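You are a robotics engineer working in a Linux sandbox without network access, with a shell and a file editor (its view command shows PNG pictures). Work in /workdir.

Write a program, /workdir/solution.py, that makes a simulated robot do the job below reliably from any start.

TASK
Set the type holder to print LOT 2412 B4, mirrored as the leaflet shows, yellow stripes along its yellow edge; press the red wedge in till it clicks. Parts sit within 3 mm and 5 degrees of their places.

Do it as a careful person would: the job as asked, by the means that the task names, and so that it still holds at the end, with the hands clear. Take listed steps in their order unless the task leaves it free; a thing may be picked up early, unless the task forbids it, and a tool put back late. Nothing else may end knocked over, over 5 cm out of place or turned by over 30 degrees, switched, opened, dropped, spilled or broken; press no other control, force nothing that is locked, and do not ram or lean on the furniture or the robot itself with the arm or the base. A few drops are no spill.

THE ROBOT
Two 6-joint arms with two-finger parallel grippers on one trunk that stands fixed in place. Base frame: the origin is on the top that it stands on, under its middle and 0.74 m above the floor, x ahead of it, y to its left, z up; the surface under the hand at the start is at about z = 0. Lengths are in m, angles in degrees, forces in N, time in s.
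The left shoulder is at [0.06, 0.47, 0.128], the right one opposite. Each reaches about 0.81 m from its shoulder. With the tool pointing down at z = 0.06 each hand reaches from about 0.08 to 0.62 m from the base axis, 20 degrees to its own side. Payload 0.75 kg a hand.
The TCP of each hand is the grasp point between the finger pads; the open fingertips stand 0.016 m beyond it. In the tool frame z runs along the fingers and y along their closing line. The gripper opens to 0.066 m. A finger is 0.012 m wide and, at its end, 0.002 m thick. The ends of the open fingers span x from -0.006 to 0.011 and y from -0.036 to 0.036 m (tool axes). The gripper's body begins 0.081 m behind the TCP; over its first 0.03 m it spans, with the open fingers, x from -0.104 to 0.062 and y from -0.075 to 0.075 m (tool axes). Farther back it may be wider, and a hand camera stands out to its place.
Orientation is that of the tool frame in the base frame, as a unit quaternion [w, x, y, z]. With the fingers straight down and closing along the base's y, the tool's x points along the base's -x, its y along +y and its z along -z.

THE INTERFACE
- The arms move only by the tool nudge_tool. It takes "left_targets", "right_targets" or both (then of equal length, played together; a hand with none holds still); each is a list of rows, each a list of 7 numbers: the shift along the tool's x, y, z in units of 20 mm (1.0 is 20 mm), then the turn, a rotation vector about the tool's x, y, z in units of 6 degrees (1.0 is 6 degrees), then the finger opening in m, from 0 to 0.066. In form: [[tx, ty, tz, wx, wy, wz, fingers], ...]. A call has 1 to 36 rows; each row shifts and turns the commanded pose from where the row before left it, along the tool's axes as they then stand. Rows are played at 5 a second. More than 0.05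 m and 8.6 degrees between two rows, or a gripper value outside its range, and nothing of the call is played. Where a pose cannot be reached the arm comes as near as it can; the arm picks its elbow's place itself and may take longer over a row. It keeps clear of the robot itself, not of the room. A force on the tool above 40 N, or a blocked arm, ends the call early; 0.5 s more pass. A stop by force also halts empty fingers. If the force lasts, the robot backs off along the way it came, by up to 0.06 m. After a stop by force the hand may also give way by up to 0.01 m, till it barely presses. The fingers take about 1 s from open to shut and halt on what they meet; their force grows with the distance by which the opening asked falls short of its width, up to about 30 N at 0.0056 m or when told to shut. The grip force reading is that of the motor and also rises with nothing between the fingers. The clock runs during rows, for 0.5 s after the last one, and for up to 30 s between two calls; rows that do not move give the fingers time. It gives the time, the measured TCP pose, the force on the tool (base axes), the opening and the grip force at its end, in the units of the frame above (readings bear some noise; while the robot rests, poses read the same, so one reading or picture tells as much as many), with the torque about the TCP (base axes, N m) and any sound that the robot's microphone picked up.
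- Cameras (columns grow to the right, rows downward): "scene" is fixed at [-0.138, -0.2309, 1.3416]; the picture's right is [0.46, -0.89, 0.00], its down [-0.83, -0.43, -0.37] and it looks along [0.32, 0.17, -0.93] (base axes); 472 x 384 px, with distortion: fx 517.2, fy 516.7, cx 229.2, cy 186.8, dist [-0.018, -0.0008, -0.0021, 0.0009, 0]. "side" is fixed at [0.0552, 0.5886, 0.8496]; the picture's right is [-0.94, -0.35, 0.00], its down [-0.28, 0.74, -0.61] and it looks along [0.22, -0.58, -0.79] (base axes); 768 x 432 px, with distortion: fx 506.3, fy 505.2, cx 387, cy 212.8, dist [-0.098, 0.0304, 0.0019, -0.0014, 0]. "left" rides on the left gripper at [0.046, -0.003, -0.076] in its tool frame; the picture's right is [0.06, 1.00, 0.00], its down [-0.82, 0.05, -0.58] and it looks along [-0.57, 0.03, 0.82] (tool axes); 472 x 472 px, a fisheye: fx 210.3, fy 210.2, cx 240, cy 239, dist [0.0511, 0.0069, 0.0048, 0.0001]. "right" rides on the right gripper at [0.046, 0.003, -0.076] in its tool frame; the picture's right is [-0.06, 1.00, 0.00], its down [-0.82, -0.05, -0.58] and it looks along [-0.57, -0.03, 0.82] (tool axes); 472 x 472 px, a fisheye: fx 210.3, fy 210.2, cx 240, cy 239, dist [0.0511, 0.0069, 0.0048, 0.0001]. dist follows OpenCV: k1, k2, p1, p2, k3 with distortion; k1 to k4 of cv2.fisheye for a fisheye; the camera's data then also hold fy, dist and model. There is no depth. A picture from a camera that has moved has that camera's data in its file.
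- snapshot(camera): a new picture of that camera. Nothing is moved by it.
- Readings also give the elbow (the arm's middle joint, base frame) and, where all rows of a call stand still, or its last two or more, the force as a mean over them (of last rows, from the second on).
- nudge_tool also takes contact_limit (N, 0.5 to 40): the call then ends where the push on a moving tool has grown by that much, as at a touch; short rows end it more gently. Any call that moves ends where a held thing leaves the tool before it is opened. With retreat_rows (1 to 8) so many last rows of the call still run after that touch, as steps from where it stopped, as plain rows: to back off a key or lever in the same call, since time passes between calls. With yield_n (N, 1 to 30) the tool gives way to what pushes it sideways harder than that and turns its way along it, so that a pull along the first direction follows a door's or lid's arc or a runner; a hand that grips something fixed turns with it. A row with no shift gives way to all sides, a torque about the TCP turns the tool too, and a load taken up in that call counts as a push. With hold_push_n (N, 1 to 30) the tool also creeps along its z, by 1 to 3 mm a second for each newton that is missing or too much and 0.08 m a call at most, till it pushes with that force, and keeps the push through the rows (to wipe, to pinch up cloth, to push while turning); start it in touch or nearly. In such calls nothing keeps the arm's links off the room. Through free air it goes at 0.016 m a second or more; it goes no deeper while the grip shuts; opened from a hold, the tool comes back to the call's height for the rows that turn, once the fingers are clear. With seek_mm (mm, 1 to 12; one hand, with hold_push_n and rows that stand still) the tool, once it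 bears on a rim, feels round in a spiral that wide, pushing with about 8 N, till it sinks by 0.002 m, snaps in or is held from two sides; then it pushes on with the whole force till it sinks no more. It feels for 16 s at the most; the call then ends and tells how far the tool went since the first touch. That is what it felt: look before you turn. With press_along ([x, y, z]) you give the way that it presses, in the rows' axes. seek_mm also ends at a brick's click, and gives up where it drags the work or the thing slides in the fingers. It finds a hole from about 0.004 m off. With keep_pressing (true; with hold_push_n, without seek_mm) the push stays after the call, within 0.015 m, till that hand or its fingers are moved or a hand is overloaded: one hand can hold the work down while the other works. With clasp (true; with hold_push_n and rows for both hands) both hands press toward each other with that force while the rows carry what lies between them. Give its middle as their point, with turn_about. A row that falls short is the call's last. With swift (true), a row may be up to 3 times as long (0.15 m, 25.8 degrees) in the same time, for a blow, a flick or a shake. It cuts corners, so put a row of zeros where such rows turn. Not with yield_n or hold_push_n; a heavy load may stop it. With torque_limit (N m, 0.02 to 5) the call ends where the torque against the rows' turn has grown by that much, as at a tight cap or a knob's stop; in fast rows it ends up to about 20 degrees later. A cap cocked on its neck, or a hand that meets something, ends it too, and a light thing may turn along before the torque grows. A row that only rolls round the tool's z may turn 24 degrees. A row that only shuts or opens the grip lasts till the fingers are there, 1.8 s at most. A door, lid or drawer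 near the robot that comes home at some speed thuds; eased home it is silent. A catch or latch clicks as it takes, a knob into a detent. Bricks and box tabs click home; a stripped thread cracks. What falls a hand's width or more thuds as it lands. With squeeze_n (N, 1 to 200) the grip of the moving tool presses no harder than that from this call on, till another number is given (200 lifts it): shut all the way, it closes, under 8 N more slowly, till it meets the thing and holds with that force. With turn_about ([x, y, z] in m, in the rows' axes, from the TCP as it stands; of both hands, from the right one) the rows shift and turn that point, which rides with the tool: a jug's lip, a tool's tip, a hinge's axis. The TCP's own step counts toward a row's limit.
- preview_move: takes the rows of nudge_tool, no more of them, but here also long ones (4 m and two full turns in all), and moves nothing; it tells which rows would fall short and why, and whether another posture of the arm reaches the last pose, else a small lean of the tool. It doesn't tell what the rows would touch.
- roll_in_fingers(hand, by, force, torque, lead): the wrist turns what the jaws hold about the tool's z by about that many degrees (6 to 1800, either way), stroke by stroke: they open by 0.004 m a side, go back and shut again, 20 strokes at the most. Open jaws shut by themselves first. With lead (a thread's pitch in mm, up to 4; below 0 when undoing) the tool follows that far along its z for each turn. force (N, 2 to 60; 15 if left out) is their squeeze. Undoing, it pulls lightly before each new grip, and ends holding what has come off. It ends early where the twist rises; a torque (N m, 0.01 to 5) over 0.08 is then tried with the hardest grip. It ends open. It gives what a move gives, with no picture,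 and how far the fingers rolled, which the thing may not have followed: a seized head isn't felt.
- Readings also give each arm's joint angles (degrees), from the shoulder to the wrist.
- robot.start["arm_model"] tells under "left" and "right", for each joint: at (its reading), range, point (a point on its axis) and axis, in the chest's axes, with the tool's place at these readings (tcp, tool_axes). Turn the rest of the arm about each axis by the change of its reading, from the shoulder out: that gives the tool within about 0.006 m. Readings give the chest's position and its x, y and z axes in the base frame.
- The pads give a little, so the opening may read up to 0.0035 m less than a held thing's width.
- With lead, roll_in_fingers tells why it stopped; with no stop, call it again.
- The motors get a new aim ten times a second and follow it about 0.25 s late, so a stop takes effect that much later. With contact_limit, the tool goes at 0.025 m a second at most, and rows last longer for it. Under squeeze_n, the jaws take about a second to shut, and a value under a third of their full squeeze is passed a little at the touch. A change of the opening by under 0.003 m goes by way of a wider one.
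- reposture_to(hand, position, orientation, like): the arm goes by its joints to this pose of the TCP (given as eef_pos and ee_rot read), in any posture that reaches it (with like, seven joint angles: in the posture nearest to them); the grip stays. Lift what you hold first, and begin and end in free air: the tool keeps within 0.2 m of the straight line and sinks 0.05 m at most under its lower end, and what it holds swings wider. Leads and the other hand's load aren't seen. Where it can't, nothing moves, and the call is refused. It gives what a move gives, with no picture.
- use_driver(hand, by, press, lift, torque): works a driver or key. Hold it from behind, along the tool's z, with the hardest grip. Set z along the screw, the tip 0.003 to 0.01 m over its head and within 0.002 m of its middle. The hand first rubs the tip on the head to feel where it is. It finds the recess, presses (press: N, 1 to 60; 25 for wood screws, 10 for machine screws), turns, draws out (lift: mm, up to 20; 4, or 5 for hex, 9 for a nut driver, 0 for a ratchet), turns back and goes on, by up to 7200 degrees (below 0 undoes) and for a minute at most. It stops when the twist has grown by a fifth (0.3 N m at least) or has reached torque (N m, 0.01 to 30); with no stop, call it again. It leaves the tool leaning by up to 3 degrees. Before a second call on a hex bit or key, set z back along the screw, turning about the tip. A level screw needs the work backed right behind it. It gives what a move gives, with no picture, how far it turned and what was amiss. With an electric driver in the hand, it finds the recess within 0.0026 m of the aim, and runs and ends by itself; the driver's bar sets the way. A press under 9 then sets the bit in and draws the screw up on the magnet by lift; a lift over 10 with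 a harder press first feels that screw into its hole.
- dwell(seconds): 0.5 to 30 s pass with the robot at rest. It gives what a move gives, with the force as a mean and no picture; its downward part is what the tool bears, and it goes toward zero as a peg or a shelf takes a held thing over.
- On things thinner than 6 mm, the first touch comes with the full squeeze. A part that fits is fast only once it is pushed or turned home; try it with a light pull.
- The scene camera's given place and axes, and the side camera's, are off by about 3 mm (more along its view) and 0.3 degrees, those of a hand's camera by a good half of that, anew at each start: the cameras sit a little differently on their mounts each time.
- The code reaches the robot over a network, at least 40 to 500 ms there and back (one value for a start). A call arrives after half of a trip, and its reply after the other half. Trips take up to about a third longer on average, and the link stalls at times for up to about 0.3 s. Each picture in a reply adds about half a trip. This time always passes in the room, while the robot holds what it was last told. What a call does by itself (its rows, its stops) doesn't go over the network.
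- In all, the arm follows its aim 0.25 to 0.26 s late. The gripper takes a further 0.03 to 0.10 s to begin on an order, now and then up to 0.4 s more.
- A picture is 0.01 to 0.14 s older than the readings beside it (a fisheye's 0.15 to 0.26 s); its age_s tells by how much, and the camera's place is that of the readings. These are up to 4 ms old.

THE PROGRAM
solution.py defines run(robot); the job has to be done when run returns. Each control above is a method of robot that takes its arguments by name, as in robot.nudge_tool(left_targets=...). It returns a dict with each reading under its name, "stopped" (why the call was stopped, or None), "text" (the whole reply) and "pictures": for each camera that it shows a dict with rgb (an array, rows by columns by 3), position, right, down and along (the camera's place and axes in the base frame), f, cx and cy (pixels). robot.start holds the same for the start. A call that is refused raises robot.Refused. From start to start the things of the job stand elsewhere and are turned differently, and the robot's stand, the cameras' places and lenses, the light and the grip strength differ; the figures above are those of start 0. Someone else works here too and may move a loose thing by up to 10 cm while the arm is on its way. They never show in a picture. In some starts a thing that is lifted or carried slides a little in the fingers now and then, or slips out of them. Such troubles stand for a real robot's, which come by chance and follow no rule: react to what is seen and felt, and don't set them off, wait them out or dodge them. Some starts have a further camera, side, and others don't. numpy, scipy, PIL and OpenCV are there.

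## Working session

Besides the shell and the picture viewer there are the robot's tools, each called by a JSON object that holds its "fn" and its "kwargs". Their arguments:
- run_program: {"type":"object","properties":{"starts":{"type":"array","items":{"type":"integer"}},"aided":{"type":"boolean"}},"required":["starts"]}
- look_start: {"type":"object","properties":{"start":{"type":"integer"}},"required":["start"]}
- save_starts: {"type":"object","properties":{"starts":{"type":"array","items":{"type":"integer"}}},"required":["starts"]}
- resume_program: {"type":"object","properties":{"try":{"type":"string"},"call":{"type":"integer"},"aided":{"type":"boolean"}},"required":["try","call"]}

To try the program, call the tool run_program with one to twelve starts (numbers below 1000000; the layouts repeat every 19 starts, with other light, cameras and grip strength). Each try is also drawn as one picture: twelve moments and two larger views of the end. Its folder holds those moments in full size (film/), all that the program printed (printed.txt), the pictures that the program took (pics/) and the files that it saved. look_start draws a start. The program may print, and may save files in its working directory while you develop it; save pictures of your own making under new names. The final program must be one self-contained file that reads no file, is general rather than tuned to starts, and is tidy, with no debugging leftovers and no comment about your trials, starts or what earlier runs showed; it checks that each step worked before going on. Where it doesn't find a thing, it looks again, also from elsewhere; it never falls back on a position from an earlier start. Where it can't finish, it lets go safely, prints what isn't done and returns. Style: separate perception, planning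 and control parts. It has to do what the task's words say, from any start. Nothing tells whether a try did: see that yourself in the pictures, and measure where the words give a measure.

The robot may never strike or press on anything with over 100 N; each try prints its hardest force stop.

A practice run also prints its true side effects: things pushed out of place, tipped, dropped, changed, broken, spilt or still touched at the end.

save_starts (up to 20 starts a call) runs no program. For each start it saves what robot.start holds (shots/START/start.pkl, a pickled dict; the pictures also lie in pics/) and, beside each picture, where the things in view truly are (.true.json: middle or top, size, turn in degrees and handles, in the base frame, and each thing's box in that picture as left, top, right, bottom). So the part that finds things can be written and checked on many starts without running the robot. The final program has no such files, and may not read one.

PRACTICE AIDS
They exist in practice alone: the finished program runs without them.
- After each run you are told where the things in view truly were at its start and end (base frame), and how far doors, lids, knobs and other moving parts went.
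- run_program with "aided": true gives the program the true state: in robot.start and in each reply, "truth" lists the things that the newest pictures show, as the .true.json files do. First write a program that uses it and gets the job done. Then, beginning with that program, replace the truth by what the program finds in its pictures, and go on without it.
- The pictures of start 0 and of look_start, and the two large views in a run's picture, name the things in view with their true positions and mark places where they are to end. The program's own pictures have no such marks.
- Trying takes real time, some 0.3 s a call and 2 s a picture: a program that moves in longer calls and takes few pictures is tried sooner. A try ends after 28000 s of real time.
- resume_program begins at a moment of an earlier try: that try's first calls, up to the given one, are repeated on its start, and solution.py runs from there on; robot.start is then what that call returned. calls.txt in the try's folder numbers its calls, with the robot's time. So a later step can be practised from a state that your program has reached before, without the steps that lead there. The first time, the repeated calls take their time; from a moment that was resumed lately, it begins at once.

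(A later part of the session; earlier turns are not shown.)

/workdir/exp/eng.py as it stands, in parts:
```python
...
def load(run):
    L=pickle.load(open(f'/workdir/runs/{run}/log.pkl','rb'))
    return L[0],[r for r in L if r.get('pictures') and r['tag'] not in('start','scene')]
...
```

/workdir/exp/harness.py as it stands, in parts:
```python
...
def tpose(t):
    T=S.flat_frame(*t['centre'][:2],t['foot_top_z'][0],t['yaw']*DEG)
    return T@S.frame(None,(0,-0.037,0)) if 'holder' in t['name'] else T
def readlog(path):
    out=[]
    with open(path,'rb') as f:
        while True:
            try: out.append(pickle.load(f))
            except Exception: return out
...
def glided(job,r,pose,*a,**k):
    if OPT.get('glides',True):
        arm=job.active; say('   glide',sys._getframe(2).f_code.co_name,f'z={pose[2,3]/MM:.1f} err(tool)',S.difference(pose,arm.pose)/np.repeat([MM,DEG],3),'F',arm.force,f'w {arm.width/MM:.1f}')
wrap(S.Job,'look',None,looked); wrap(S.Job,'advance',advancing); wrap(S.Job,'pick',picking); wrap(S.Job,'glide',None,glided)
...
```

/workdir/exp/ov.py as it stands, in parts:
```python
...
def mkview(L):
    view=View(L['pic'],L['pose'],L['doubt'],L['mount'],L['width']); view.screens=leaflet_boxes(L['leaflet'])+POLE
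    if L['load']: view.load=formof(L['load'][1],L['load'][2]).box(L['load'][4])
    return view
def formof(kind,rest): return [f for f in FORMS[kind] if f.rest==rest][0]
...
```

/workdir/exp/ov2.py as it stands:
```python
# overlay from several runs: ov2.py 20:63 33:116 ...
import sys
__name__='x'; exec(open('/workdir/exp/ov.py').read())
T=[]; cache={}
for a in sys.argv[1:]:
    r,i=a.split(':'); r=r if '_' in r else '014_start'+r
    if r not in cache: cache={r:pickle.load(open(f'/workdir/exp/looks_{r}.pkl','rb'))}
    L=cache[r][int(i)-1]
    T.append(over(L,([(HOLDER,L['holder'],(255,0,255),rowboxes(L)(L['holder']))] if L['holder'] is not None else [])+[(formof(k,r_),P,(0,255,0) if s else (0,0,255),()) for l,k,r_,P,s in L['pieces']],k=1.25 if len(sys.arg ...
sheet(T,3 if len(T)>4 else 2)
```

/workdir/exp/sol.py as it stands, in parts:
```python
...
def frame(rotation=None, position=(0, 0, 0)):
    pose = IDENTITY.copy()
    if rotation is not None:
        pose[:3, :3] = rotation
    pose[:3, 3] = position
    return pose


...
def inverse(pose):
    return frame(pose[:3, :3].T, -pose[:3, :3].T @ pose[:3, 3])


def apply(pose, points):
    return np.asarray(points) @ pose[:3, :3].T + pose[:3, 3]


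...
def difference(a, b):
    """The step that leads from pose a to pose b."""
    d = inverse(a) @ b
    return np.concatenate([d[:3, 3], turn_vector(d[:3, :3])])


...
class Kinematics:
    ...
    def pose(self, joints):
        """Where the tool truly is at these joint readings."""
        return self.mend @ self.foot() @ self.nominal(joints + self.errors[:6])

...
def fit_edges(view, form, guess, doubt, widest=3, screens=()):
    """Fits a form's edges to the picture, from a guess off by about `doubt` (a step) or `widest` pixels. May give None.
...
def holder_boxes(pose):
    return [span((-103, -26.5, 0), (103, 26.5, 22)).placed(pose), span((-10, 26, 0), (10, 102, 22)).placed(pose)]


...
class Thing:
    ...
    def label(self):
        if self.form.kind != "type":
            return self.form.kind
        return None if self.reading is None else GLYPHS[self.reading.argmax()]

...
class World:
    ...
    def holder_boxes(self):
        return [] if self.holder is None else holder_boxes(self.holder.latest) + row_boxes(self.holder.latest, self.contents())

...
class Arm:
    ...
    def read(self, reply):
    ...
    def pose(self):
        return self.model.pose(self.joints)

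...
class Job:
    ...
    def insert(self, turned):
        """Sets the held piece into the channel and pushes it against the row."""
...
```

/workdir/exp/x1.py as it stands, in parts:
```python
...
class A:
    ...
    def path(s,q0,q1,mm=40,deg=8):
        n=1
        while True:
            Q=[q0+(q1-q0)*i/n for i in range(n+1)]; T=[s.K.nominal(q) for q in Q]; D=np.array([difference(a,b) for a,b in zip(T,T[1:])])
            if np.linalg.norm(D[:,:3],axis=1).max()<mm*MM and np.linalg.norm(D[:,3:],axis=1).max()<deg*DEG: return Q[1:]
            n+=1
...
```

```bash
cd /workdir; cat > exp/t24.py <<'E'
# held piece (truth) in the read tool frame, call by call: jumps between calls with little motion tell of slides
import sys,pickle,numpy as np,glob
sys.path.insert(0,'/workdir/exp'); import harness as H
S=H.S
for run in sys.argv[1:]:
    log=H.readlog(f'/workdir/runs/{run}/log.pkl'); last=None; seq=[]
    def flush():
        if len(seq)>2:
            a=np.array([s[1] for s in seq]); d=np.abs(np.diff(a,axis=0)).max(1)
            if np.ptp(a,axis=0).max()>3.4: print(run,seq[0][2],' '.join(f'{s[0]}:{s[1].round().astype(int)}' for s in seq[:9]))
        seq.clear()
    for i,(n,kw,r) in enumerate(log):
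        if n!='nudge_tool': continue
        h='left' if 'left_targets' in kw else 'right'
        if kw[h+'_targets'][-1][6]>0: flush(); continue
        w,x,y,z=r[h+'_ee_rot']; T=S.frame(S.Rotation.from_quat([x,y,z,w]).as_matrix(),r[h+'_eef_pos'])
        c=[(np.linalg.norm(t['centre']-T[:3,3]),k) for k,t in enumerate(r['truth']) if H.label(t)]
        if c and min(c)[0]<.04: t=r['truth'][min(c)[1]]; seq.append((i,S.apply(S.inverse(T),t['centre'])*1e3,H.label(t)))
    flush()
E
python3 exp/t24.py 014_start20 014_start21 014_start26 014_start27 014_start32 014_start33 014_start36 014_start37 | cut -c1-200 | head -50;  python3 exp/ov2.py 27:64 27:65
```

```text
014_start20 L 50:[0 -1 16] 51:[0 -1 16] 52:[10 3 17] 54:[9 3 16] 55:[10 3 17] 56:[9 3 16]
014_start20 L 68:[-1 0 13] 69:[-2 0 12] 70:[2 -4 14] 72:[2 -3 14] 73:[1 -4 14] 74:[2 -4 13] 76:[2 -3 14] 77:[1 -3 14] 78:[2 -3 14]
014_start20 T 114:[4 0 14] 115:[5 -1 14] 116:[1 -4 16] 118:[2 -4 15] 119:[2 -4 16] 120:[1 -3 16] 122:[2 -3 16] 123:[2 -3 16] 124:[2 -3 15]
014_start20 2 160:[2 4 14] 161:[3 5 13] 162:[1 -3 15] 164:[1 -3 15] 165:[1 -3 15] 166:[1 -4 15] 168:[2 -3 15] 169:[2 -3 15] 170:[2 -4 15]
014_start20 4 184:[1 -1 16] 185:[0 -1 15] 186:[9 2 16] 188:[9 2 16] 189:[9 2 16] 190:[8 3 15]
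014_start20 4 201:[4 3 15] 202:[4 3 18] 203:[10 4 19] 205:[10 4 19] 206:[10 4 19] 207:[10 4 19]
014_start20 4 219:[2 -2 13] 220:[1 -1 13] 221:[8 1 13] 223:[5 -3 13] 225:[5 -4 13] 226:[5 -3 14] 227:[5 -3 14] 229:[5 -3 14] 230:[5 -3 14]
014_start20 1 244:[9 -5 13] 245:[10 -6 13] 246:[-1 0 12] 248:[3 -3 13] 250:[3 -4 13] 251:[3 -4 13] 252:[3 -4 13] 254:[3 -3 13] 255:[3 -3 13]
014_start20 2 270:[7 3 17] 271:[9 1 16] 272:[3 -4 14] 274:[3 -3 14] 275:[3 -2 15] 276:[3 -3 14]
014_start20 2 288:[7 -1 13] 289:[7 -2 13] 290:[2 -3 13] 292:[2 -3 14] 293:[3 -4 13] 294:[3 -4 13] 296:[3 -4 14] 297:[3 -3 13] 298:[3 -3 14]
014_start20 space 311:[7 2 14] 312:[8 2 14] 313:[5 -3 16] 315:[4 -3 16] 316:[4 -3 16] 317:[4 -4 16] 319:[4 -3 17] 320:[3 -3 17] 321:[4 -3 16]
014_start20 B 335:[-2 1 12] 336:[-3 1 12] 337:[3 -2 12] 339:[2 -3 12] 340:[3 -3 12] 341:[2 -3 12] 343:[2 -3 12] 344:[2 -3 12] 345:[2 -3 12]
014_start20 4 360:[3 -3 7] 361:[3 -4 7] 362:[8 -1 7] 364:[7 -1 7] 365:[7 -1 6] 366:[8 0 6]
014_start20 4 385:[6 1 13] 386:[7 0 13] 387:[0 -4 14] 389:[0 -5 14] 390:[0 -4 15] 391:[0 -4 14]
014_start20 4 409:[8 -3 8] 410:[8 -2 8] 411:[0 7 8] 413:[2 9 9] 414:[3 9 9] 415:[2 9 8]
014_start20 4 429:[5 1 10] 430:[6 0 10] 431:[-1 -4 12] 433:[-1 -5 11] 434:[-1 -4 11] 435:[-1 -4 11]
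014_start20 4 447:[7 2 16] 448:[8 1 15] 449:[3 -2 13] 451:[2 -2 13] 452:[3 -1 13] 453:[2 -2 13] 455:[3 -2 13] 456:[2 -2 13] 457:[3 -2 13]
014_start20 wedge 471:[2 10 18] 472:[3 11 18] 473:[5 -4 19] 475:[4 -3 19] 476:[5 -3 18] 477:[5 -2 19] 478:[5 -3 19] 480:[4 -3 18] 481:[4 -2 18]
014_start21 space 152:[11 -7 15] 153:[10 -7 16] 154:[11 4 14] 156:[11 3 14] 157:[11 4 14] 158:[12 4 14]
014_start21 B 348:[3 -3 12] 349:[3 -3 11] 350:[10 -10 10] 352:[11 -10 9] 353:[11 -10 10] 354:[11 -11 10] 356:[11 -10 10] 357:[12 -11 10] 358:[11 -11 10]
014_start21 4 372:[3 -2 14] 373:[4 0 14] 374:[4 2 17] 376:[4 2 17] 377:[4 2 16] 378:[5 2 16] 380:[4 2 17] 381:[4 2 17] 382:[4 2 17]
014_start26 L 62:[1 -2 15] 63:[2 -1 16] 64:[11 -1 16] 66:[12 -1 15] 67:[12 -2 15] 68:[12 -2 15] 70:[12 -1 16] 71:[12 -1 15] 72:[12 -1 15]
014_start26 O 86:[3 3 15] 87:[4 3 15] 88:[0 -1 15] 90:[0 -1 15] 91:[0 -1 14] 92:[0 -2 15] 94:[0 -1 14] 95:[0 -1 15] 97:[0 -1 14]
014_start26 T 123:[3 1 16] 124:[2 1 17] 125:[0 -1 15] 127:[0 -2 14] 128:[-1 -2 15] 129:[-1 -2 15] 131:[0 -2 15] 132:[0 -2 15] 133:[0 -2 15]
014_start26 space 161:[4 9 16] 162:[3 8 16] 163:[13 -1 16] 165:[13 -2 16] 166:[13 -1 16] 167:[14 -1 15] 169:[13 -2 15] 170:[14 -2 16] 171:[14 -2 16]
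014_start26 2 184:[9 -6 18] 185:[10 -5 18] 186:[12 -2 15] 188:[11 -1 14] 189:[9 -2 14] 190:[10 -2 14]
014_start26 2 201:[6 9 15] 202:[5 8 15] 203:[10 -2 15] 205:[11 -2 15] 206:[11 -2 15] 207:[11 -2 14] 209:[10 -2 14] 210:[11 -2 14] 211:[11 -2 14]
014_start26 4 224:[5 0 14] 225:[5 0 14] 226:[-5 4 14] 228:[-5 4 14] 229:[-6 3 14] 230:[-6 4 14]
014_start26 4 242:[6 -3 12] 243:[6 -3 13] 244:[1 -2 12] 246:[1 -2 12] 247:[1 -1 12] 248:[1 -1 12] 250:[2 -2 12] 251:[1 -2 12] 252:[1 -2 12]
014_start26 2 301:[2 1 8] 302:[2 1 8] 303:[4 10 16] 305:[6 11 16] 306:[6 10 16] 307:[7 11 16]
014_start26 2 318:[3 -5 15] 319:[4 -4 16] 320:[10 -2 16] 322:[10 -2 15] 323:[10 -3 16] 324:[10 -2 16] 326:[10 -3 16] 327:[10 -3 16] 328:[10 -2 16]
014_start26 space 342:[6 0 16] 343:[6 0 17] 344:[2 -2 15] 346:[3 -1 15] 347:[3 -2 15] 348:[3 -2 15] 350:[2 -1 15] 351:[3 -1 15] 352:[3 -1 14]
014_start26 4 389:[10 -8 18] 390:[9 -7 18] 391:[13 -2 15] 393:[13 -2 15] 394:[14 -2 16] 395:[13 -2 15] 397:[13 -3 15] 398:[13 -3 16] 400:[13 -2 15]
014_start26 wedge 414:[3 -6 18] 415:[4 -6 19] 416:[12 -3 17] 418:[12 -2 16] 419:[12 -2 17] 420:[12 -3 17] 421:[12 -2 16] 423:[13 -2 16] 424:[13 -3 17]
014_start27 L 48:[4 0 15] 49:[4 -1 14] 50:[11 -6 15] 52:[11 -5 14] 53:[12 -5 15] 54:[11 -5 14] 56:[11 -4 14] 57:[10 -5 14] 58:[11 -5 15]
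014_start27 O 72:[-5 2 17] 73:[-4 0 17] 74:[-5 4 23] 76:[-6 4 23] 77:[-6 5 23] 78:[-5 4 23]
014_start27 O 90:[-1 -12 16] 91:[-2 -13 16] 92:[-6 5 16] 94:[-6 5 16] 95:[-5 5 16] 96:[-6 5 17] 98:[-5 6 16] 99:[-5 6 16] 100:[-5 5 16]
014_start27 T 113:[-2 5 13] 114:[-2 6 13] 115:[-4 0 14] 117:[-3 0 14] 118:[-3 0 14] 119:[-3 -1 14] 121:[-2 -1 14] 122:[-2 0 14] 123:[-3 0 14]
014_start27 space 136:[17 6 17] 137:[17 5 17] 138:[-3 6 20] 140:[-4 6 20] 141:[-4 6 20] 142:[-4 6 20] 144:[-3 6 20] 145:[-4 6 20] 146:[-4 6 20]
014_start27 2 171:[0 12 16] 172:[1 13 15] 173:[11 -6 16] 175:[11 -6 15] 176:[11 -6 15] 177:[11 -6 16] 179:[11 -5 16] 180:[11 -6 16] 181:[11 -6 15]
014_start27 4 194:[-5 -8 15] 195:[-5 -8 15] 196:[-4 6 15] 198:[-5 6 15] 199:[-4 6 15] 200:[-4 7 16] 202:[-4 6 16] 203:[-5 6 16] 204:[-4 6 15]
014_start27 1 218:[0 -2 20] 219:[-1 -1 21] 220:[-8 -4 25] 222:[-8 -4 24] 223:[-8 -4 24] 224:[-8 -4 24]
014_start27 1 236:[-6 -9 15] 237:[-6 -9 14] 238:[8 7 16] 240:[-7 7 15] 242:[-6 6 15] 243:[-6 7 15] 244:[-6 7 16] 246:[-6 6 16] 247:[-6 6 16]
014_start27 2 267:[3 -12 14] 268:[3 -13 13] 269:[-6 7 14] 271:[-6 6 14] 272:[-5 6 15] 273:[-5 7 14] 275:[-5 6 14] 276:[-6 6 14] 277:[-5 7 14]
014_start27 B 314:[12 8 17] 315:[11 8 17] 316:[-2 -4 19] 318:[-3 -4 18] 319:[-3 -4 19] 320:[-3 -4 19] 322:[-3 -4 18] 323:[-2 -4 18] 324:[-3 -4 19]
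014_start27 4 341:[-6 -2 14] 342:[-5 -1 14] 343:[-6 7 13] 345:[-6 7 14] 346:[-6 6 14] 347:[-6 7 14] 349:[-6 7 14] 350:[-6 7 15] 351:[-6 7 14]
014_start27 wedge 364:[4 -12 16] 365:[3 -13 16] 366:[-6 7 16] 368:[-6 7 16] 369:[-5 7 16] 370:[-5 7 16] 371:[-5 7 15] 373:[-5 7 15] 374:[-5 6 16]
014_start32 L 112:[5 2 11] 113:[6 2 11] 114:[3 -4 13] 116:[4 -5 13] 117:[4 -5 13] 118:[4 -5 13]
014_start33 L 64:[11 4 15] 65:[11 4 15] 66:[10 -3 15] 68:[10 -3 15] 69:[10 -3 15] 70:[10 -3 15] 72:[10 -3 15] 73:[10 -3 15] 74:[10 -3 15]
014_start33 O 91:[4 4 11] 92:[4 4 10] 93:[12 -3 11] 95:[11 -3 11] 96:[12 -3 11] 97:[11 -3 11]
```

View /workdir/v/a.png

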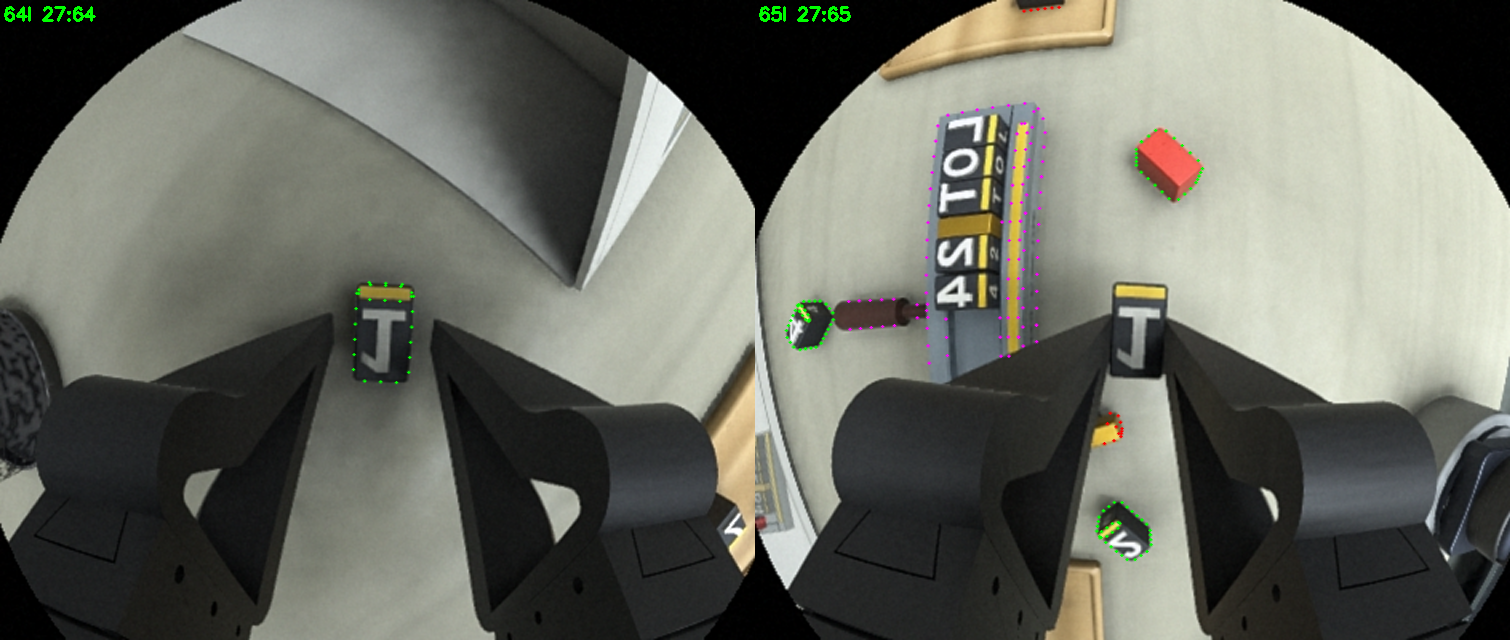

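```bash
cd /workdir; cat > exp/mkload.py <<'E'
import pickle,glob
out=[]
for f in sorted(glob.glob('/workdir/exp/looks_01[4-9]*.pkl')):
    LL=pickle.load(open(f,'rb')); first=None; k=0
    for P,L in zip(LL,LL[1:]):
        if L['load']:
            if not P['load']: first=L['load'][3]; k=0; before=P
            L['run']=f.split('start')[1][:-4]; L['first']=first; L['k']=k; k+=1
            if L['k']==0: L['before']=before
            out.append(L)
pickle.dump(out,open('/workdir/exp/loads.pkl','wb')); print(len(out))
E
python3 exp/mkload.py; cat > exp/t25.py <<'E'
import sys
__name__='x'; exec(open('/workdir/exp/ov.py').read())
LL=pickle.load(open('/workdir/exp/loads.pkl','rb')); res={}
for L in LL:
    view=mkview(L); view.load=None; view.fingers=None; view.screens=[]; form=formof(*L['load'][1:3]); seen=L['first']; mount=L['mount']
    axes = np.abs((mount @ seen)[:3, :3].T)
    doubt = np.r_[axes @ [2, 1, 4] * MM, axes @ [0.3, 1.5, 0.5] * DEG]
    scr=holder_boxes(L['holder'])[:1]
    s=fit_edges(view,form,view.pose@seen,doubt,5,scr)
    top=2*form.middle
    d=(apply(mount@inverse(view.pose)@s.pose,top)-apply(mount@seen,top))/MM
    t=(apply(mount@L['load'][4],top)-apply(mount@seen,top))/MM
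    res.setdefault((form.kind,form.rest,L['width']>.02),[]).append(np.r_[d,t,s.support])
    if abs(d[2])>2.5 or abs(d[0])>1.5: print(L['run'],L['n'],L['k'],L['load'][:3],d.round(1),t.round(1),round(s.support,2))
for k,v in res.items(): print(k,len(v),np.mean(v,0),np.std(v,0))
E
python3 exp/t25.py
```

```text
357
20 90 1 ('space', 'space', 'upright') [-0.3  0.1  4.2] [ 1.5 -0.1  0.2] 0.82
20 91 2 ('space', 'space', 'upright') [0.  0.  3.3] [ 1.5 -0.1  0.3] 0.75
20 130 0 ('wedge', 'wedge', 'upright') [-0.4  0.4  3.4] [0.8 0.4 0.3] 0.7
20 131 1 ('wedge', 'wedge', 'upright') [-0.3  0.4  2.9] [0.8 0.4 0.4] 0.8
21 29 3 ('L', 'type', 'upright') [ 1.4  0.6 -2.6] [ 0.1  0.2 -0.2] 0.46
21 57 0 ('space', 'space', 'upright') [ 0.8  0.2 -2.7] [0.  0.1 0. ] 0.79
27 28 0 ('O', 'type', 'upright') [0.2 0.1 2.6] [1.2 0.1 0.2] 0.75
27 44 0 ('space', 'space', 'upright') [-0.4  0.   3.1] [0.9 0.1 0.2] 0.84
27 45 1 ('space', 'space', 'upright') [-0.8 -0.1  4.1] [1.  0.2 0.2] 0.84
27 47 3 ('space', 'space', 'upright') [-0.3 -0.   2.8] [0.9 0.1 0.3] 0.82
27 48 4 ('space', 'space', 'upright') [-0.4 -0.1  3.2] [ 0.9 -0.   0.4] 0.82
27 49 5 ('space', 'space', 'upright') [-0.6  0.2  3.3] [0.8 0.4 0.4] 0.73
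27 65 0 ('1', 'type', 'upright') [-1.3  0.1  2.8] [-0.2  0.1  0.1] 0.79
32 40 0 (None, 'type', 'side') [ 1.9  0.2 -1.9] [ 0.7 -0.   0.2] 0.62
33 42 0 (None, 'type', 'side') [-1.5  0.3  1.5] [-0.1  0.5 -0. ] 0.35
33 65 1 ('2', 'type', 'upright') [-0.   0.5  3.2] [1.4 0.2 0.3] 0.53
33 93 1 ('space', 'space', 'upright') [-1.1  0.2  2.8] [0.2 0.1 0.1] 0.84
37 56 1 ('space', 'space', 'upright') [-1.2  0.1  2.9] [ 0.1 -0.1  0.1] 0.84
37 60 5 ('space', 'space', 'upright') [-1.3  0.1  3.2] [ 0.1 -0.   0.1] 0.85
('type', 'upright', True) 250 [ 0.36  0.17 -0.17  0.24  0.19  0.01  0.63] [0.48 0.18 0.97 0.36 0.17 0.1  0.08]
('space', 'upright', True) 57 [-0.22  0.15  0.83  0.17  0.15  0.08  0.79] [0.53 0.17 1.55 0.43 0.18 0.1  0.05]
('type', 'upright', False) 8 [-0.47  0.17  0.88 -0.1   0.17  0.06  0.7 ] [0.37 0.11 0.85 0.28 0.12 0.11 0.05]
('type', 'side', True) 8 [-0.39  0.1   0.22 -0.12  0.08 -0.02  0.54] [0.98 0.5  0.99 0.34 0.5  0.09 0.09]
('type', 'down', True) 1 [-1.28  0.11 -0.33 -0.01 -0.17  0.06  0.57] [0. 0. 0. 0. 0. 0. 0.]
('wedge', 'upright', True) 32 [-0.27  0.14  0.97  0.09  0.15  0.17  0.72] [0.29 0.1  0.72 0.31 0.11 0.15 0.09]
('space', 'upright', False) 1 [0.21 0.18 0.19 0.27 0.17 0.09 0.76] [0. 0. 0. 0. 0. 0. 0.]
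```

```bash
cd /workdir; cat > exp/t25.py <<'E'
import sys
__name__='x'; exec(open('/workdir/exp/ov.py').read())
LL=pickle.load(open('/workdir/exp/loads.pkl','rb')); res={}; cur=[]
for L in LL:
    view=mkview(L); view.load=None; view.fingers=None; view.screens=[]; form=formof(*L['load'][1:3]); seen=L['first']; mount=L['mount']
    axes = np.abs((mount @ seen)[:3, :3].T); up=np.abs((view.pose@seen)[2,:3])**2
    doubt = np.r_[(axes @ [.25, 1, .25]+3*up) * MM, axes @ [0.3, .7, 0.5] * DEG]
    scr=holder_boxes(L['holder'])[:1]
    s=fit_edges(view,form,view.pose@seen,doubt,6,scr)
    d=difference(view.pose@seen,s.pose)[:3]/MM
    th=[t for t in L['truth'] if 'holder' in t['name']]; tp=[t for t in L['truth'] if label(t)==L['load'][0] and np.linalg.norm(np.array(t['centre'])-s.pose[:3,3])<.05]; e=None
    if th and tp and L['hseen']:
        t=min(tp,key=lambda t:np.linalg.norm(np.array(t['centre'])-s.pose[:3,3]-.011*Z))
        e=(apply(inverse(L['holder'])@view.pose@seen,form.middle+(.8*MM if form.kind=='type' else .2*MM)*Z)-apply(inverse(tpose(th[0])),t['centre']))/MM
    if L['k']==0: cur=[]; res[(L['run'],L['n'],L['load'][0],round(np.arctan2((mount@seen)[0,2],-(mount@seen)[2,2])/DEG))]=cur
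    cur.append((-d[2],np.nan if e is None else e[2]))
A=[]
for k,v in res.items():
    v=np.array(v); m=np.nanmean(v[:,1]) if np.isfinite(v[:,1]).any() else np.nan; A.append((v[:,0].mean(),m))
    if np.abs(v[:,0]).max()>1.5 or m>1.2: print(k,v[:,0].round(1),v[:,1].round(1))
A=np.array(A); A=A[np.isfinite(A[:,1])]; print(len(A),A.std(0),(A[:,0]-A[:,1]).mean(),(A[:,0]-A[:,1]).std())
E
python3 exp/t25.py
```

```text
('20', 39, 'T', 0) [2.6 2.4 2.8] [1.8 2.  2.3]
('20', 61, '4', -12) [2.3] [nan]
('20', 89, 'space', 0) [3.2 3.7 3.3] [1.8 2.4 2.7]
('20', 130, 'wedge', 12) [3.7 3.3 2.6] [2.4 2.5 2.2]
('21', 64, '2', 0) [1.9 2.3 2.9] [1.8 1.5 1.3]
('21', 108, '4', 0) [1.9 1.6 1.3] [1.6 2.1 1.6]
('27', 28, 'O', 0) [2.6] [nan]
('27', 44, 'space', 0) [2.3 2.7 2.  2.2 2.4 2.3] [2.2 2.3 2.2 2.6 2.7 2.3]
('27', 65, '1', 24) [3.] [4.6]
('33', 64, '2', 0) [2.8 3.3 2.9] [2.  1.4 2. ]
('33', 85, '2', -12) [-0.4  1.5  1.6  1.8] [-0.1  1.6  1.   1.8]
('33', 108, '4', 12) [-0.2 -1.5 -0.8] [-0.6 -0.6 -1.3]
('36', 101, '4', 12) [ 0.6 -0.4 -1.6] [-0.7 -1.1 -0.4]
('37', 86, '2', 12) [-0.1 -0.7 -1.6] [-0.5 -0.7 -0.3]
101 [0.87 0.97] 0.3677228420428242 0.68075443462363
```

```bash
cd /workdir; f(){ awk -F'[][ ]' -v a=$2 -v b=$3 '$2>=a && $2<=b' runs/014_start$1/trace.txt | grep -v " row " | sed -E 's/ d=[0-9./]+//; s/err\(tool\) //; s/ w [0-9.]+$//; s/glide insert/g/; s/look_a//; s/load seat//; s/ tilt.*//; s/ [0-9]+s\]/]/' | cut -c1-170; echo; }; f 26 89 112; f 36 108 140; f 37 136 156
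```

```text
[89] look#35  l [290 -74 82] 3,wedge H[292.6 -19.5 0.0 -93.0] [-0.4 0.3 26.9] p12 inH[59.4 0.3 55.2 -0.3] err[-0.5 1.3 0.2]
[90]    g z=68.4 [-0.3 1.0 4.0 -0.2 -0.2 0.1] F [2.2 -6.2 0.5]
[91]    g z=59.4 [-0.0 1.7 3.6 -0.2 0.2 0.1] F [2.9 -6.5 0.6]
[92]    g z=52.4 [-0.1 0.3 -0.1 0.0 -0.3 -0.2] F [-1.4 5.0 -0.6]
[93] look#36  l [290 -75 53] 3,wedge H[292.5 -19.4 0.0 -93.0] [-0.4 0.1 26.9] p12 inH[61.1 0.2 26.3 -0.2] err[0.1 1.0 0.3]
[94]    g z=49.8 [-0.1 -0.3 -0.1 0.0 -0.1 -0.1] F [2.2 -5.3 -0.2]
[95]    g z=43.3 [1.6 0.5 -3.0 -0.0 0.4 -0.2] F [0.2 -0.5 1.0]
[96] look#37  l [289 -77 47] 3,wedge H[292.3 -19.1 0.0 -93.0] [-0.3 0.1 26.8] p12 inH[63.1 -0.3 20.6 -0.1] err[-0.0 1.5 0.6]
[97]    g z=43.2 [0.9 0.6 -2.1 -0.2 0.1 0.3] F [-0.1 -1.3 0.8]
[98]    g z=41.0 [1.4 -0.1 -2.5 -0.2 0.3 0.1] F [0.8 -1.2 0.6]
[99]    g z=41.0 [0.8 -0.4 -5.1 -0.2 0.1 0.3] F [-6.0 10.6 0.6]
[100] look#38  l [290 -81 46] 3,wedge H[292.4 -19.2 0.0 -93.1] [-0.3 0.1 26.7] p13 inH[67.0 0.6 20.0 -0.4] err[-0.1 1.2 -0.0]
[101]    glide rise z=85.0 [0.3 0.5 2.2 -0.1 -0.1 -0.1] F [-0.1 0.2 -2.4]
[103] look#39  l [289 -76 83] 3,wedge H[292.6 -19.3 0.0 -93.1] [-0.5 0.2 26.7] p13 inH[61.6 -0.5 57.1 0.2] err[0.6 1.4 0.1]
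[104]    g z=68.2 [1.3 1.2 -2.7 -0.2 0.3 -0.1] F [0.1 -2.0 1.5]
[105]    g z=59.2 [1.3 -0.3 -2.9 0.2 0.5 -0.1] F [0.3 -1.1 2.3]
[106]    g z=52.2 [0.1 -0.9 -1.5 0.3 0.0 0.0] F [0.3 -0.9 0.6]
[107] look#40  l [291 -75 53] 3,wedge H[292.5 -19.3 0.0 -93.1] [-0.4 0.3 26.8] p13 inH[61.2 1.1 27.2 0.1] err[0.2 0.9 0.2]
[108]    g z=49.8 [-1.2 -0.9 1.4 0.1 0.1 0.2] F [0.4 -1.1 1.4]
[109]    g z=43.3 [-2.1 0.2 1.6 -0.3 -0.6 0.1] F [-1.3 3.7 0.7]
[110]    g z=41.1 [0.2 -0.2 -2.3 -0.3 -0.3 0.2] F [0.5 0.0 -0.2]
[111]    g z=41.1 [-0.3 -0.7 -1.4 -0.4 -0.6 0.2] F [-3.5 6.3 0.3]
[112] look#41  l [290 -81 43] 3,wedge H[292.4 -19.1 0.0 -93.1] [-0.4 0.1 26.7] p13 inH[66.7 0.4 16.6 -0.4] err[0.8 1.1 0.6]

[108] look#38  l [187 -50 83] 3,space,5,2 H[187.2 1.6 0.0 -87.4] [3.9 0.2 26.9] p0 inH[47.0 -3.1 56.5 -0.3] err[0.0 -0.4 -0.5]
[109]    g z=68.9 [-0.2 -0.6 2.2 0.5 0.1 0.2] F [0.1 -2.3 1.6]
[110]    g z=59.9 [0.8 0.9 1.7 -0.1 0.1 -0.1] F [0.3 -1.8 1.8]
[111]    g z=52.9 [-0.9 -0.8 0.1 0.2 -0.1 -0.2] F [-0.9 -1.0 1.4]
[112] look#39  l [189 -50 53] 3,space,5,2 H[186.9 1.6 0.0 -87.4] [3.9 0.2 26.9] p1 inH[47.7 -0.3 26.2 0.1] err[-0.4 0.3 0.2]
[113]    g z=50.4 [-0.4 -0.1 -0.8 0.1 -0.2 -0.0] F [0.0 -1.7 -0.3]
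[114]    g z=43.9 [1.4 0.2 0.2 0.1 0.0 -0.0] F [-0.2 -0.2 1.1]
[115]    g z=41.7 [-1.7 0.3 -3.6 -0.1 -0.6 -0.0] F [-1.5 5.4 -0.6]
[116]    g z=41.7 [0.6 -0.0 -2.6 -0.2 0.2 0.0] F [-3.5 8.2 -1.1]
[117] look#40  l [190 -53 44] 3,space,5,2 H[186.9 1.7 0.0 -87.4] [3.6 0.2 26.9] p1 inH[51.1 0.4 17.6 -0.1] err[0.0 0.1 -0.4]
[118]    glide rise z=85.0 [1.9 -0.1 4.4 0.2 0.6 0.0] F [0.1 1.2 -2.0]
[120] look#41  l [189 -48 82] 3,space,5,2 H[186.8 1.7 0.0 -87.3] [3.7 0.2 26.9] p1 inH[46.1 -0.4 55.3 -0.0] err[-0.0 0.1 -0.7]
[121]    g z=68.9 [-0.9 -0.4 -6.1 -0.0 -0.7 0.2] F [0.1 -1.2 1.7]
[122]    g z=59.9 [-1.2 0.2 0.5 -0.0 -0.4 0.1] F [0.1 -1.8 0.6]
[123]    g z=52.9 [1.0 1.0 1.1 -0.2 0.6 -0.3] F [0.3 -1.3 1.1]
[124] look#42  l [190 -48 52] 3,space,5,2 H[186.8 1.7 0.0 -87.3] [3.3 0.1 26.9] p1 inH[46.2 1.0 25.3 0.2] err[0.1 0.4 -0.7]
[125]    g z=50.3 [0.1 0.4 0.6 0.2 0.0 0.3] F [-0.8 -1.1 1.2]
[126]    g z=43.8 [-0.8 0.3 -1.2 -0.1 -0.5 0.1] F [0.1 -1.7 2.3]
[127]    g z=41.6 [-1.2 -0.1 -4.0 -0.1 -0.1 0.2] F [-3.0 4.0 -0.5]
[128]    g z=41.6 [-0.2 0.1 -3.2 0.0 0.0 0.0] F [-1.7 9.1 0.4]
[129] look#43  l [190 -54 45] 3,space,5,2 H[186.9 1.7 0.0 -87.4] [3.4 0.1 26.9] p1 inH[51.4 0.4 18.2 0.2] err[0.3 0.1 -0.8]
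[130]    glide rise z=85.0 [-0.4 0.3 -1.6 0.0 0.1 -0.3] F [-0.7 1.7 -3.1]
[132] look#44  l [190 -49 80] 3,space,5,2 H[186.9 1.6 0.0 -87.4] [3.5 0.2 27.0] p1 inH[46.6 0.8 53.5 0.1] err[0.5 0.2 -0.5]
[133]    g z=68.9 [-0.0 0.2 -3.0 -0.2 -0.4 -0.1] F [0.3 -0.5 1.2]
[134]    g z=59.9 [0.8 -1.1 1.4 0.4 0.1 -0.0] F [-2.2 2.5 -0.3]
[135]    g z=52.9 [0.0 2.1 -0.5 -0.4 0.0 0.1] F [0.2 1.5 0.5]
[136] look#45  l [191 -49 54] 3,space,5,2 H[187.0 1.7 0.0 -87.4] [3.3 0.0 27.0] p2 inH[47.3 2.0 27.1 -0.1] err[-0.0 -0.5 -0.9]
[137]    g z=50.4 [-1.1 1.2 -2.2 -0.1 -0.3 0.1] F [1.5 -1.8 1.8]
[138]    g z=43.9 [1.0 -0.2 1.4 0.0 -0.1 -0.0] F [2.4 -2.2 2.4]
[139]    g z=41.7 [-0.2 -0.2 -1.3 0.2 -0.1 -0.2] F [-1.5 5.3 -0.4]
[140]    g z=41.7 [0.1 0.4 -1.2 0.2 -0.0 -0.1] F [-1.3 7.2 -0.2]

[136]    g z=66.5 [-1.7 -4.2 -1.3 1.0 -0.7 -0.0] F [3.0 -7.0 -0.7]
[137]    g z=57.5 [-0.5 -1.0 1.4 0.2 -0.0 -0.1] F [0.4 -2.0 2.5]
[138]    g z=50.5 [-1.1 -0.8 0.6 -0.0 -0.2 -0.1] F [0.4 -0.6 1.4]
[139] look#47  l [268 -18 50] space,4 H[271.5 25.0 0.0 -94.7] [2.2 -0.1 24.5] p1 inH[45.3 0.6 25.5 -0.1] err[-0.0 0.8 0.5]
[140]    g z=48.0 [-0.9 -0.1 3.2 -0.1 -0.1 0.1] F [1.5 -2.1 1.5]
[141]    g z=41.5 [0.5 -0.3 -2.1 0.1 0.2 0.1] F [0.0 -1.8 1.3]
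[142]    g z=39.3 [1.0 0.3 -1.7 0.1 0.2 0.1] F [0.6 -1.5 2.2]
[143]    g z=39.3 [0.2 -0.1 -3.9 -0.1 0.1 -0.4] F [-1.9 7.6 0.1]
[144] look#48  l [268 -23 43] 4 H[271.3 25.1 0.0 -94.7] [2.5 -0.0 24.5] p1 inH[51.6 0.2 18.7 -0.1] err[0.1 1.0 -0.3]
[145]    glide rise z=85.0 [1.0 0.1 -2.2 0.0 -0.2 0.1] F [0.4 0.0 -3.2]
[147] look#49  l [267 -18 84] 8,space,4 H[271.7 24.9 0.0 -94.9] [2.2 -0.1 24.4] p1 inH[46.2 -0.7 59.4 -0.1] err[-0.2 0.4 0.4]
[148]    g z=66.4 [1.0 -0.2 0.6 0.0 0.1 -0.1] F [0.2 -2.3 1.1]
[149]    g z=57.4 [-0.1 0.1 -0.7 0.0 0.2 0.3] F [1.3 -1.2 2.7]
[150]    g z=50.4 [-1.4 0.1 2.2 -0.2 -0.2 -0.1] F [-0.4 0.3 0.8]
[151] look#50  l [268 -17 48] 8,4 H[271.9 25.0 0.0 -94.9] [2.3 -0.2 24.4] p1 inH[44.7 -0.3 24.1 -0.1] err[0.3 1.0 0.1]
[152]    g z=47.9 [0.0 -1.5 -1.4 0.3 -0.0 -0.0] F [3.2 -6.5 -1.0]
[153]    g z=41.4 [0.5 -0.1 -0.9 -0.1 0.1 -0.1] F [0.5 -0.2 0.6]
[154]    g z=39.2 [0.7 -0.0 -1.1 0.0 0.1 -0.1] F [0.7 -1.0 1.8]
[155]    g z=39.2 [0.1 -0.1 -1.9 -0.2 0.1 0.0] F [-1.9 7.7 -0.5]
[156] look#51  l [268 -23 41] 8,4 H[271.9 24.7 0.0 -94.9] [2.4 -0.1 24.4] p1 inH[51.3 0.2 16.6 -0.3] err[-0.3 0.9 -0.4]
```

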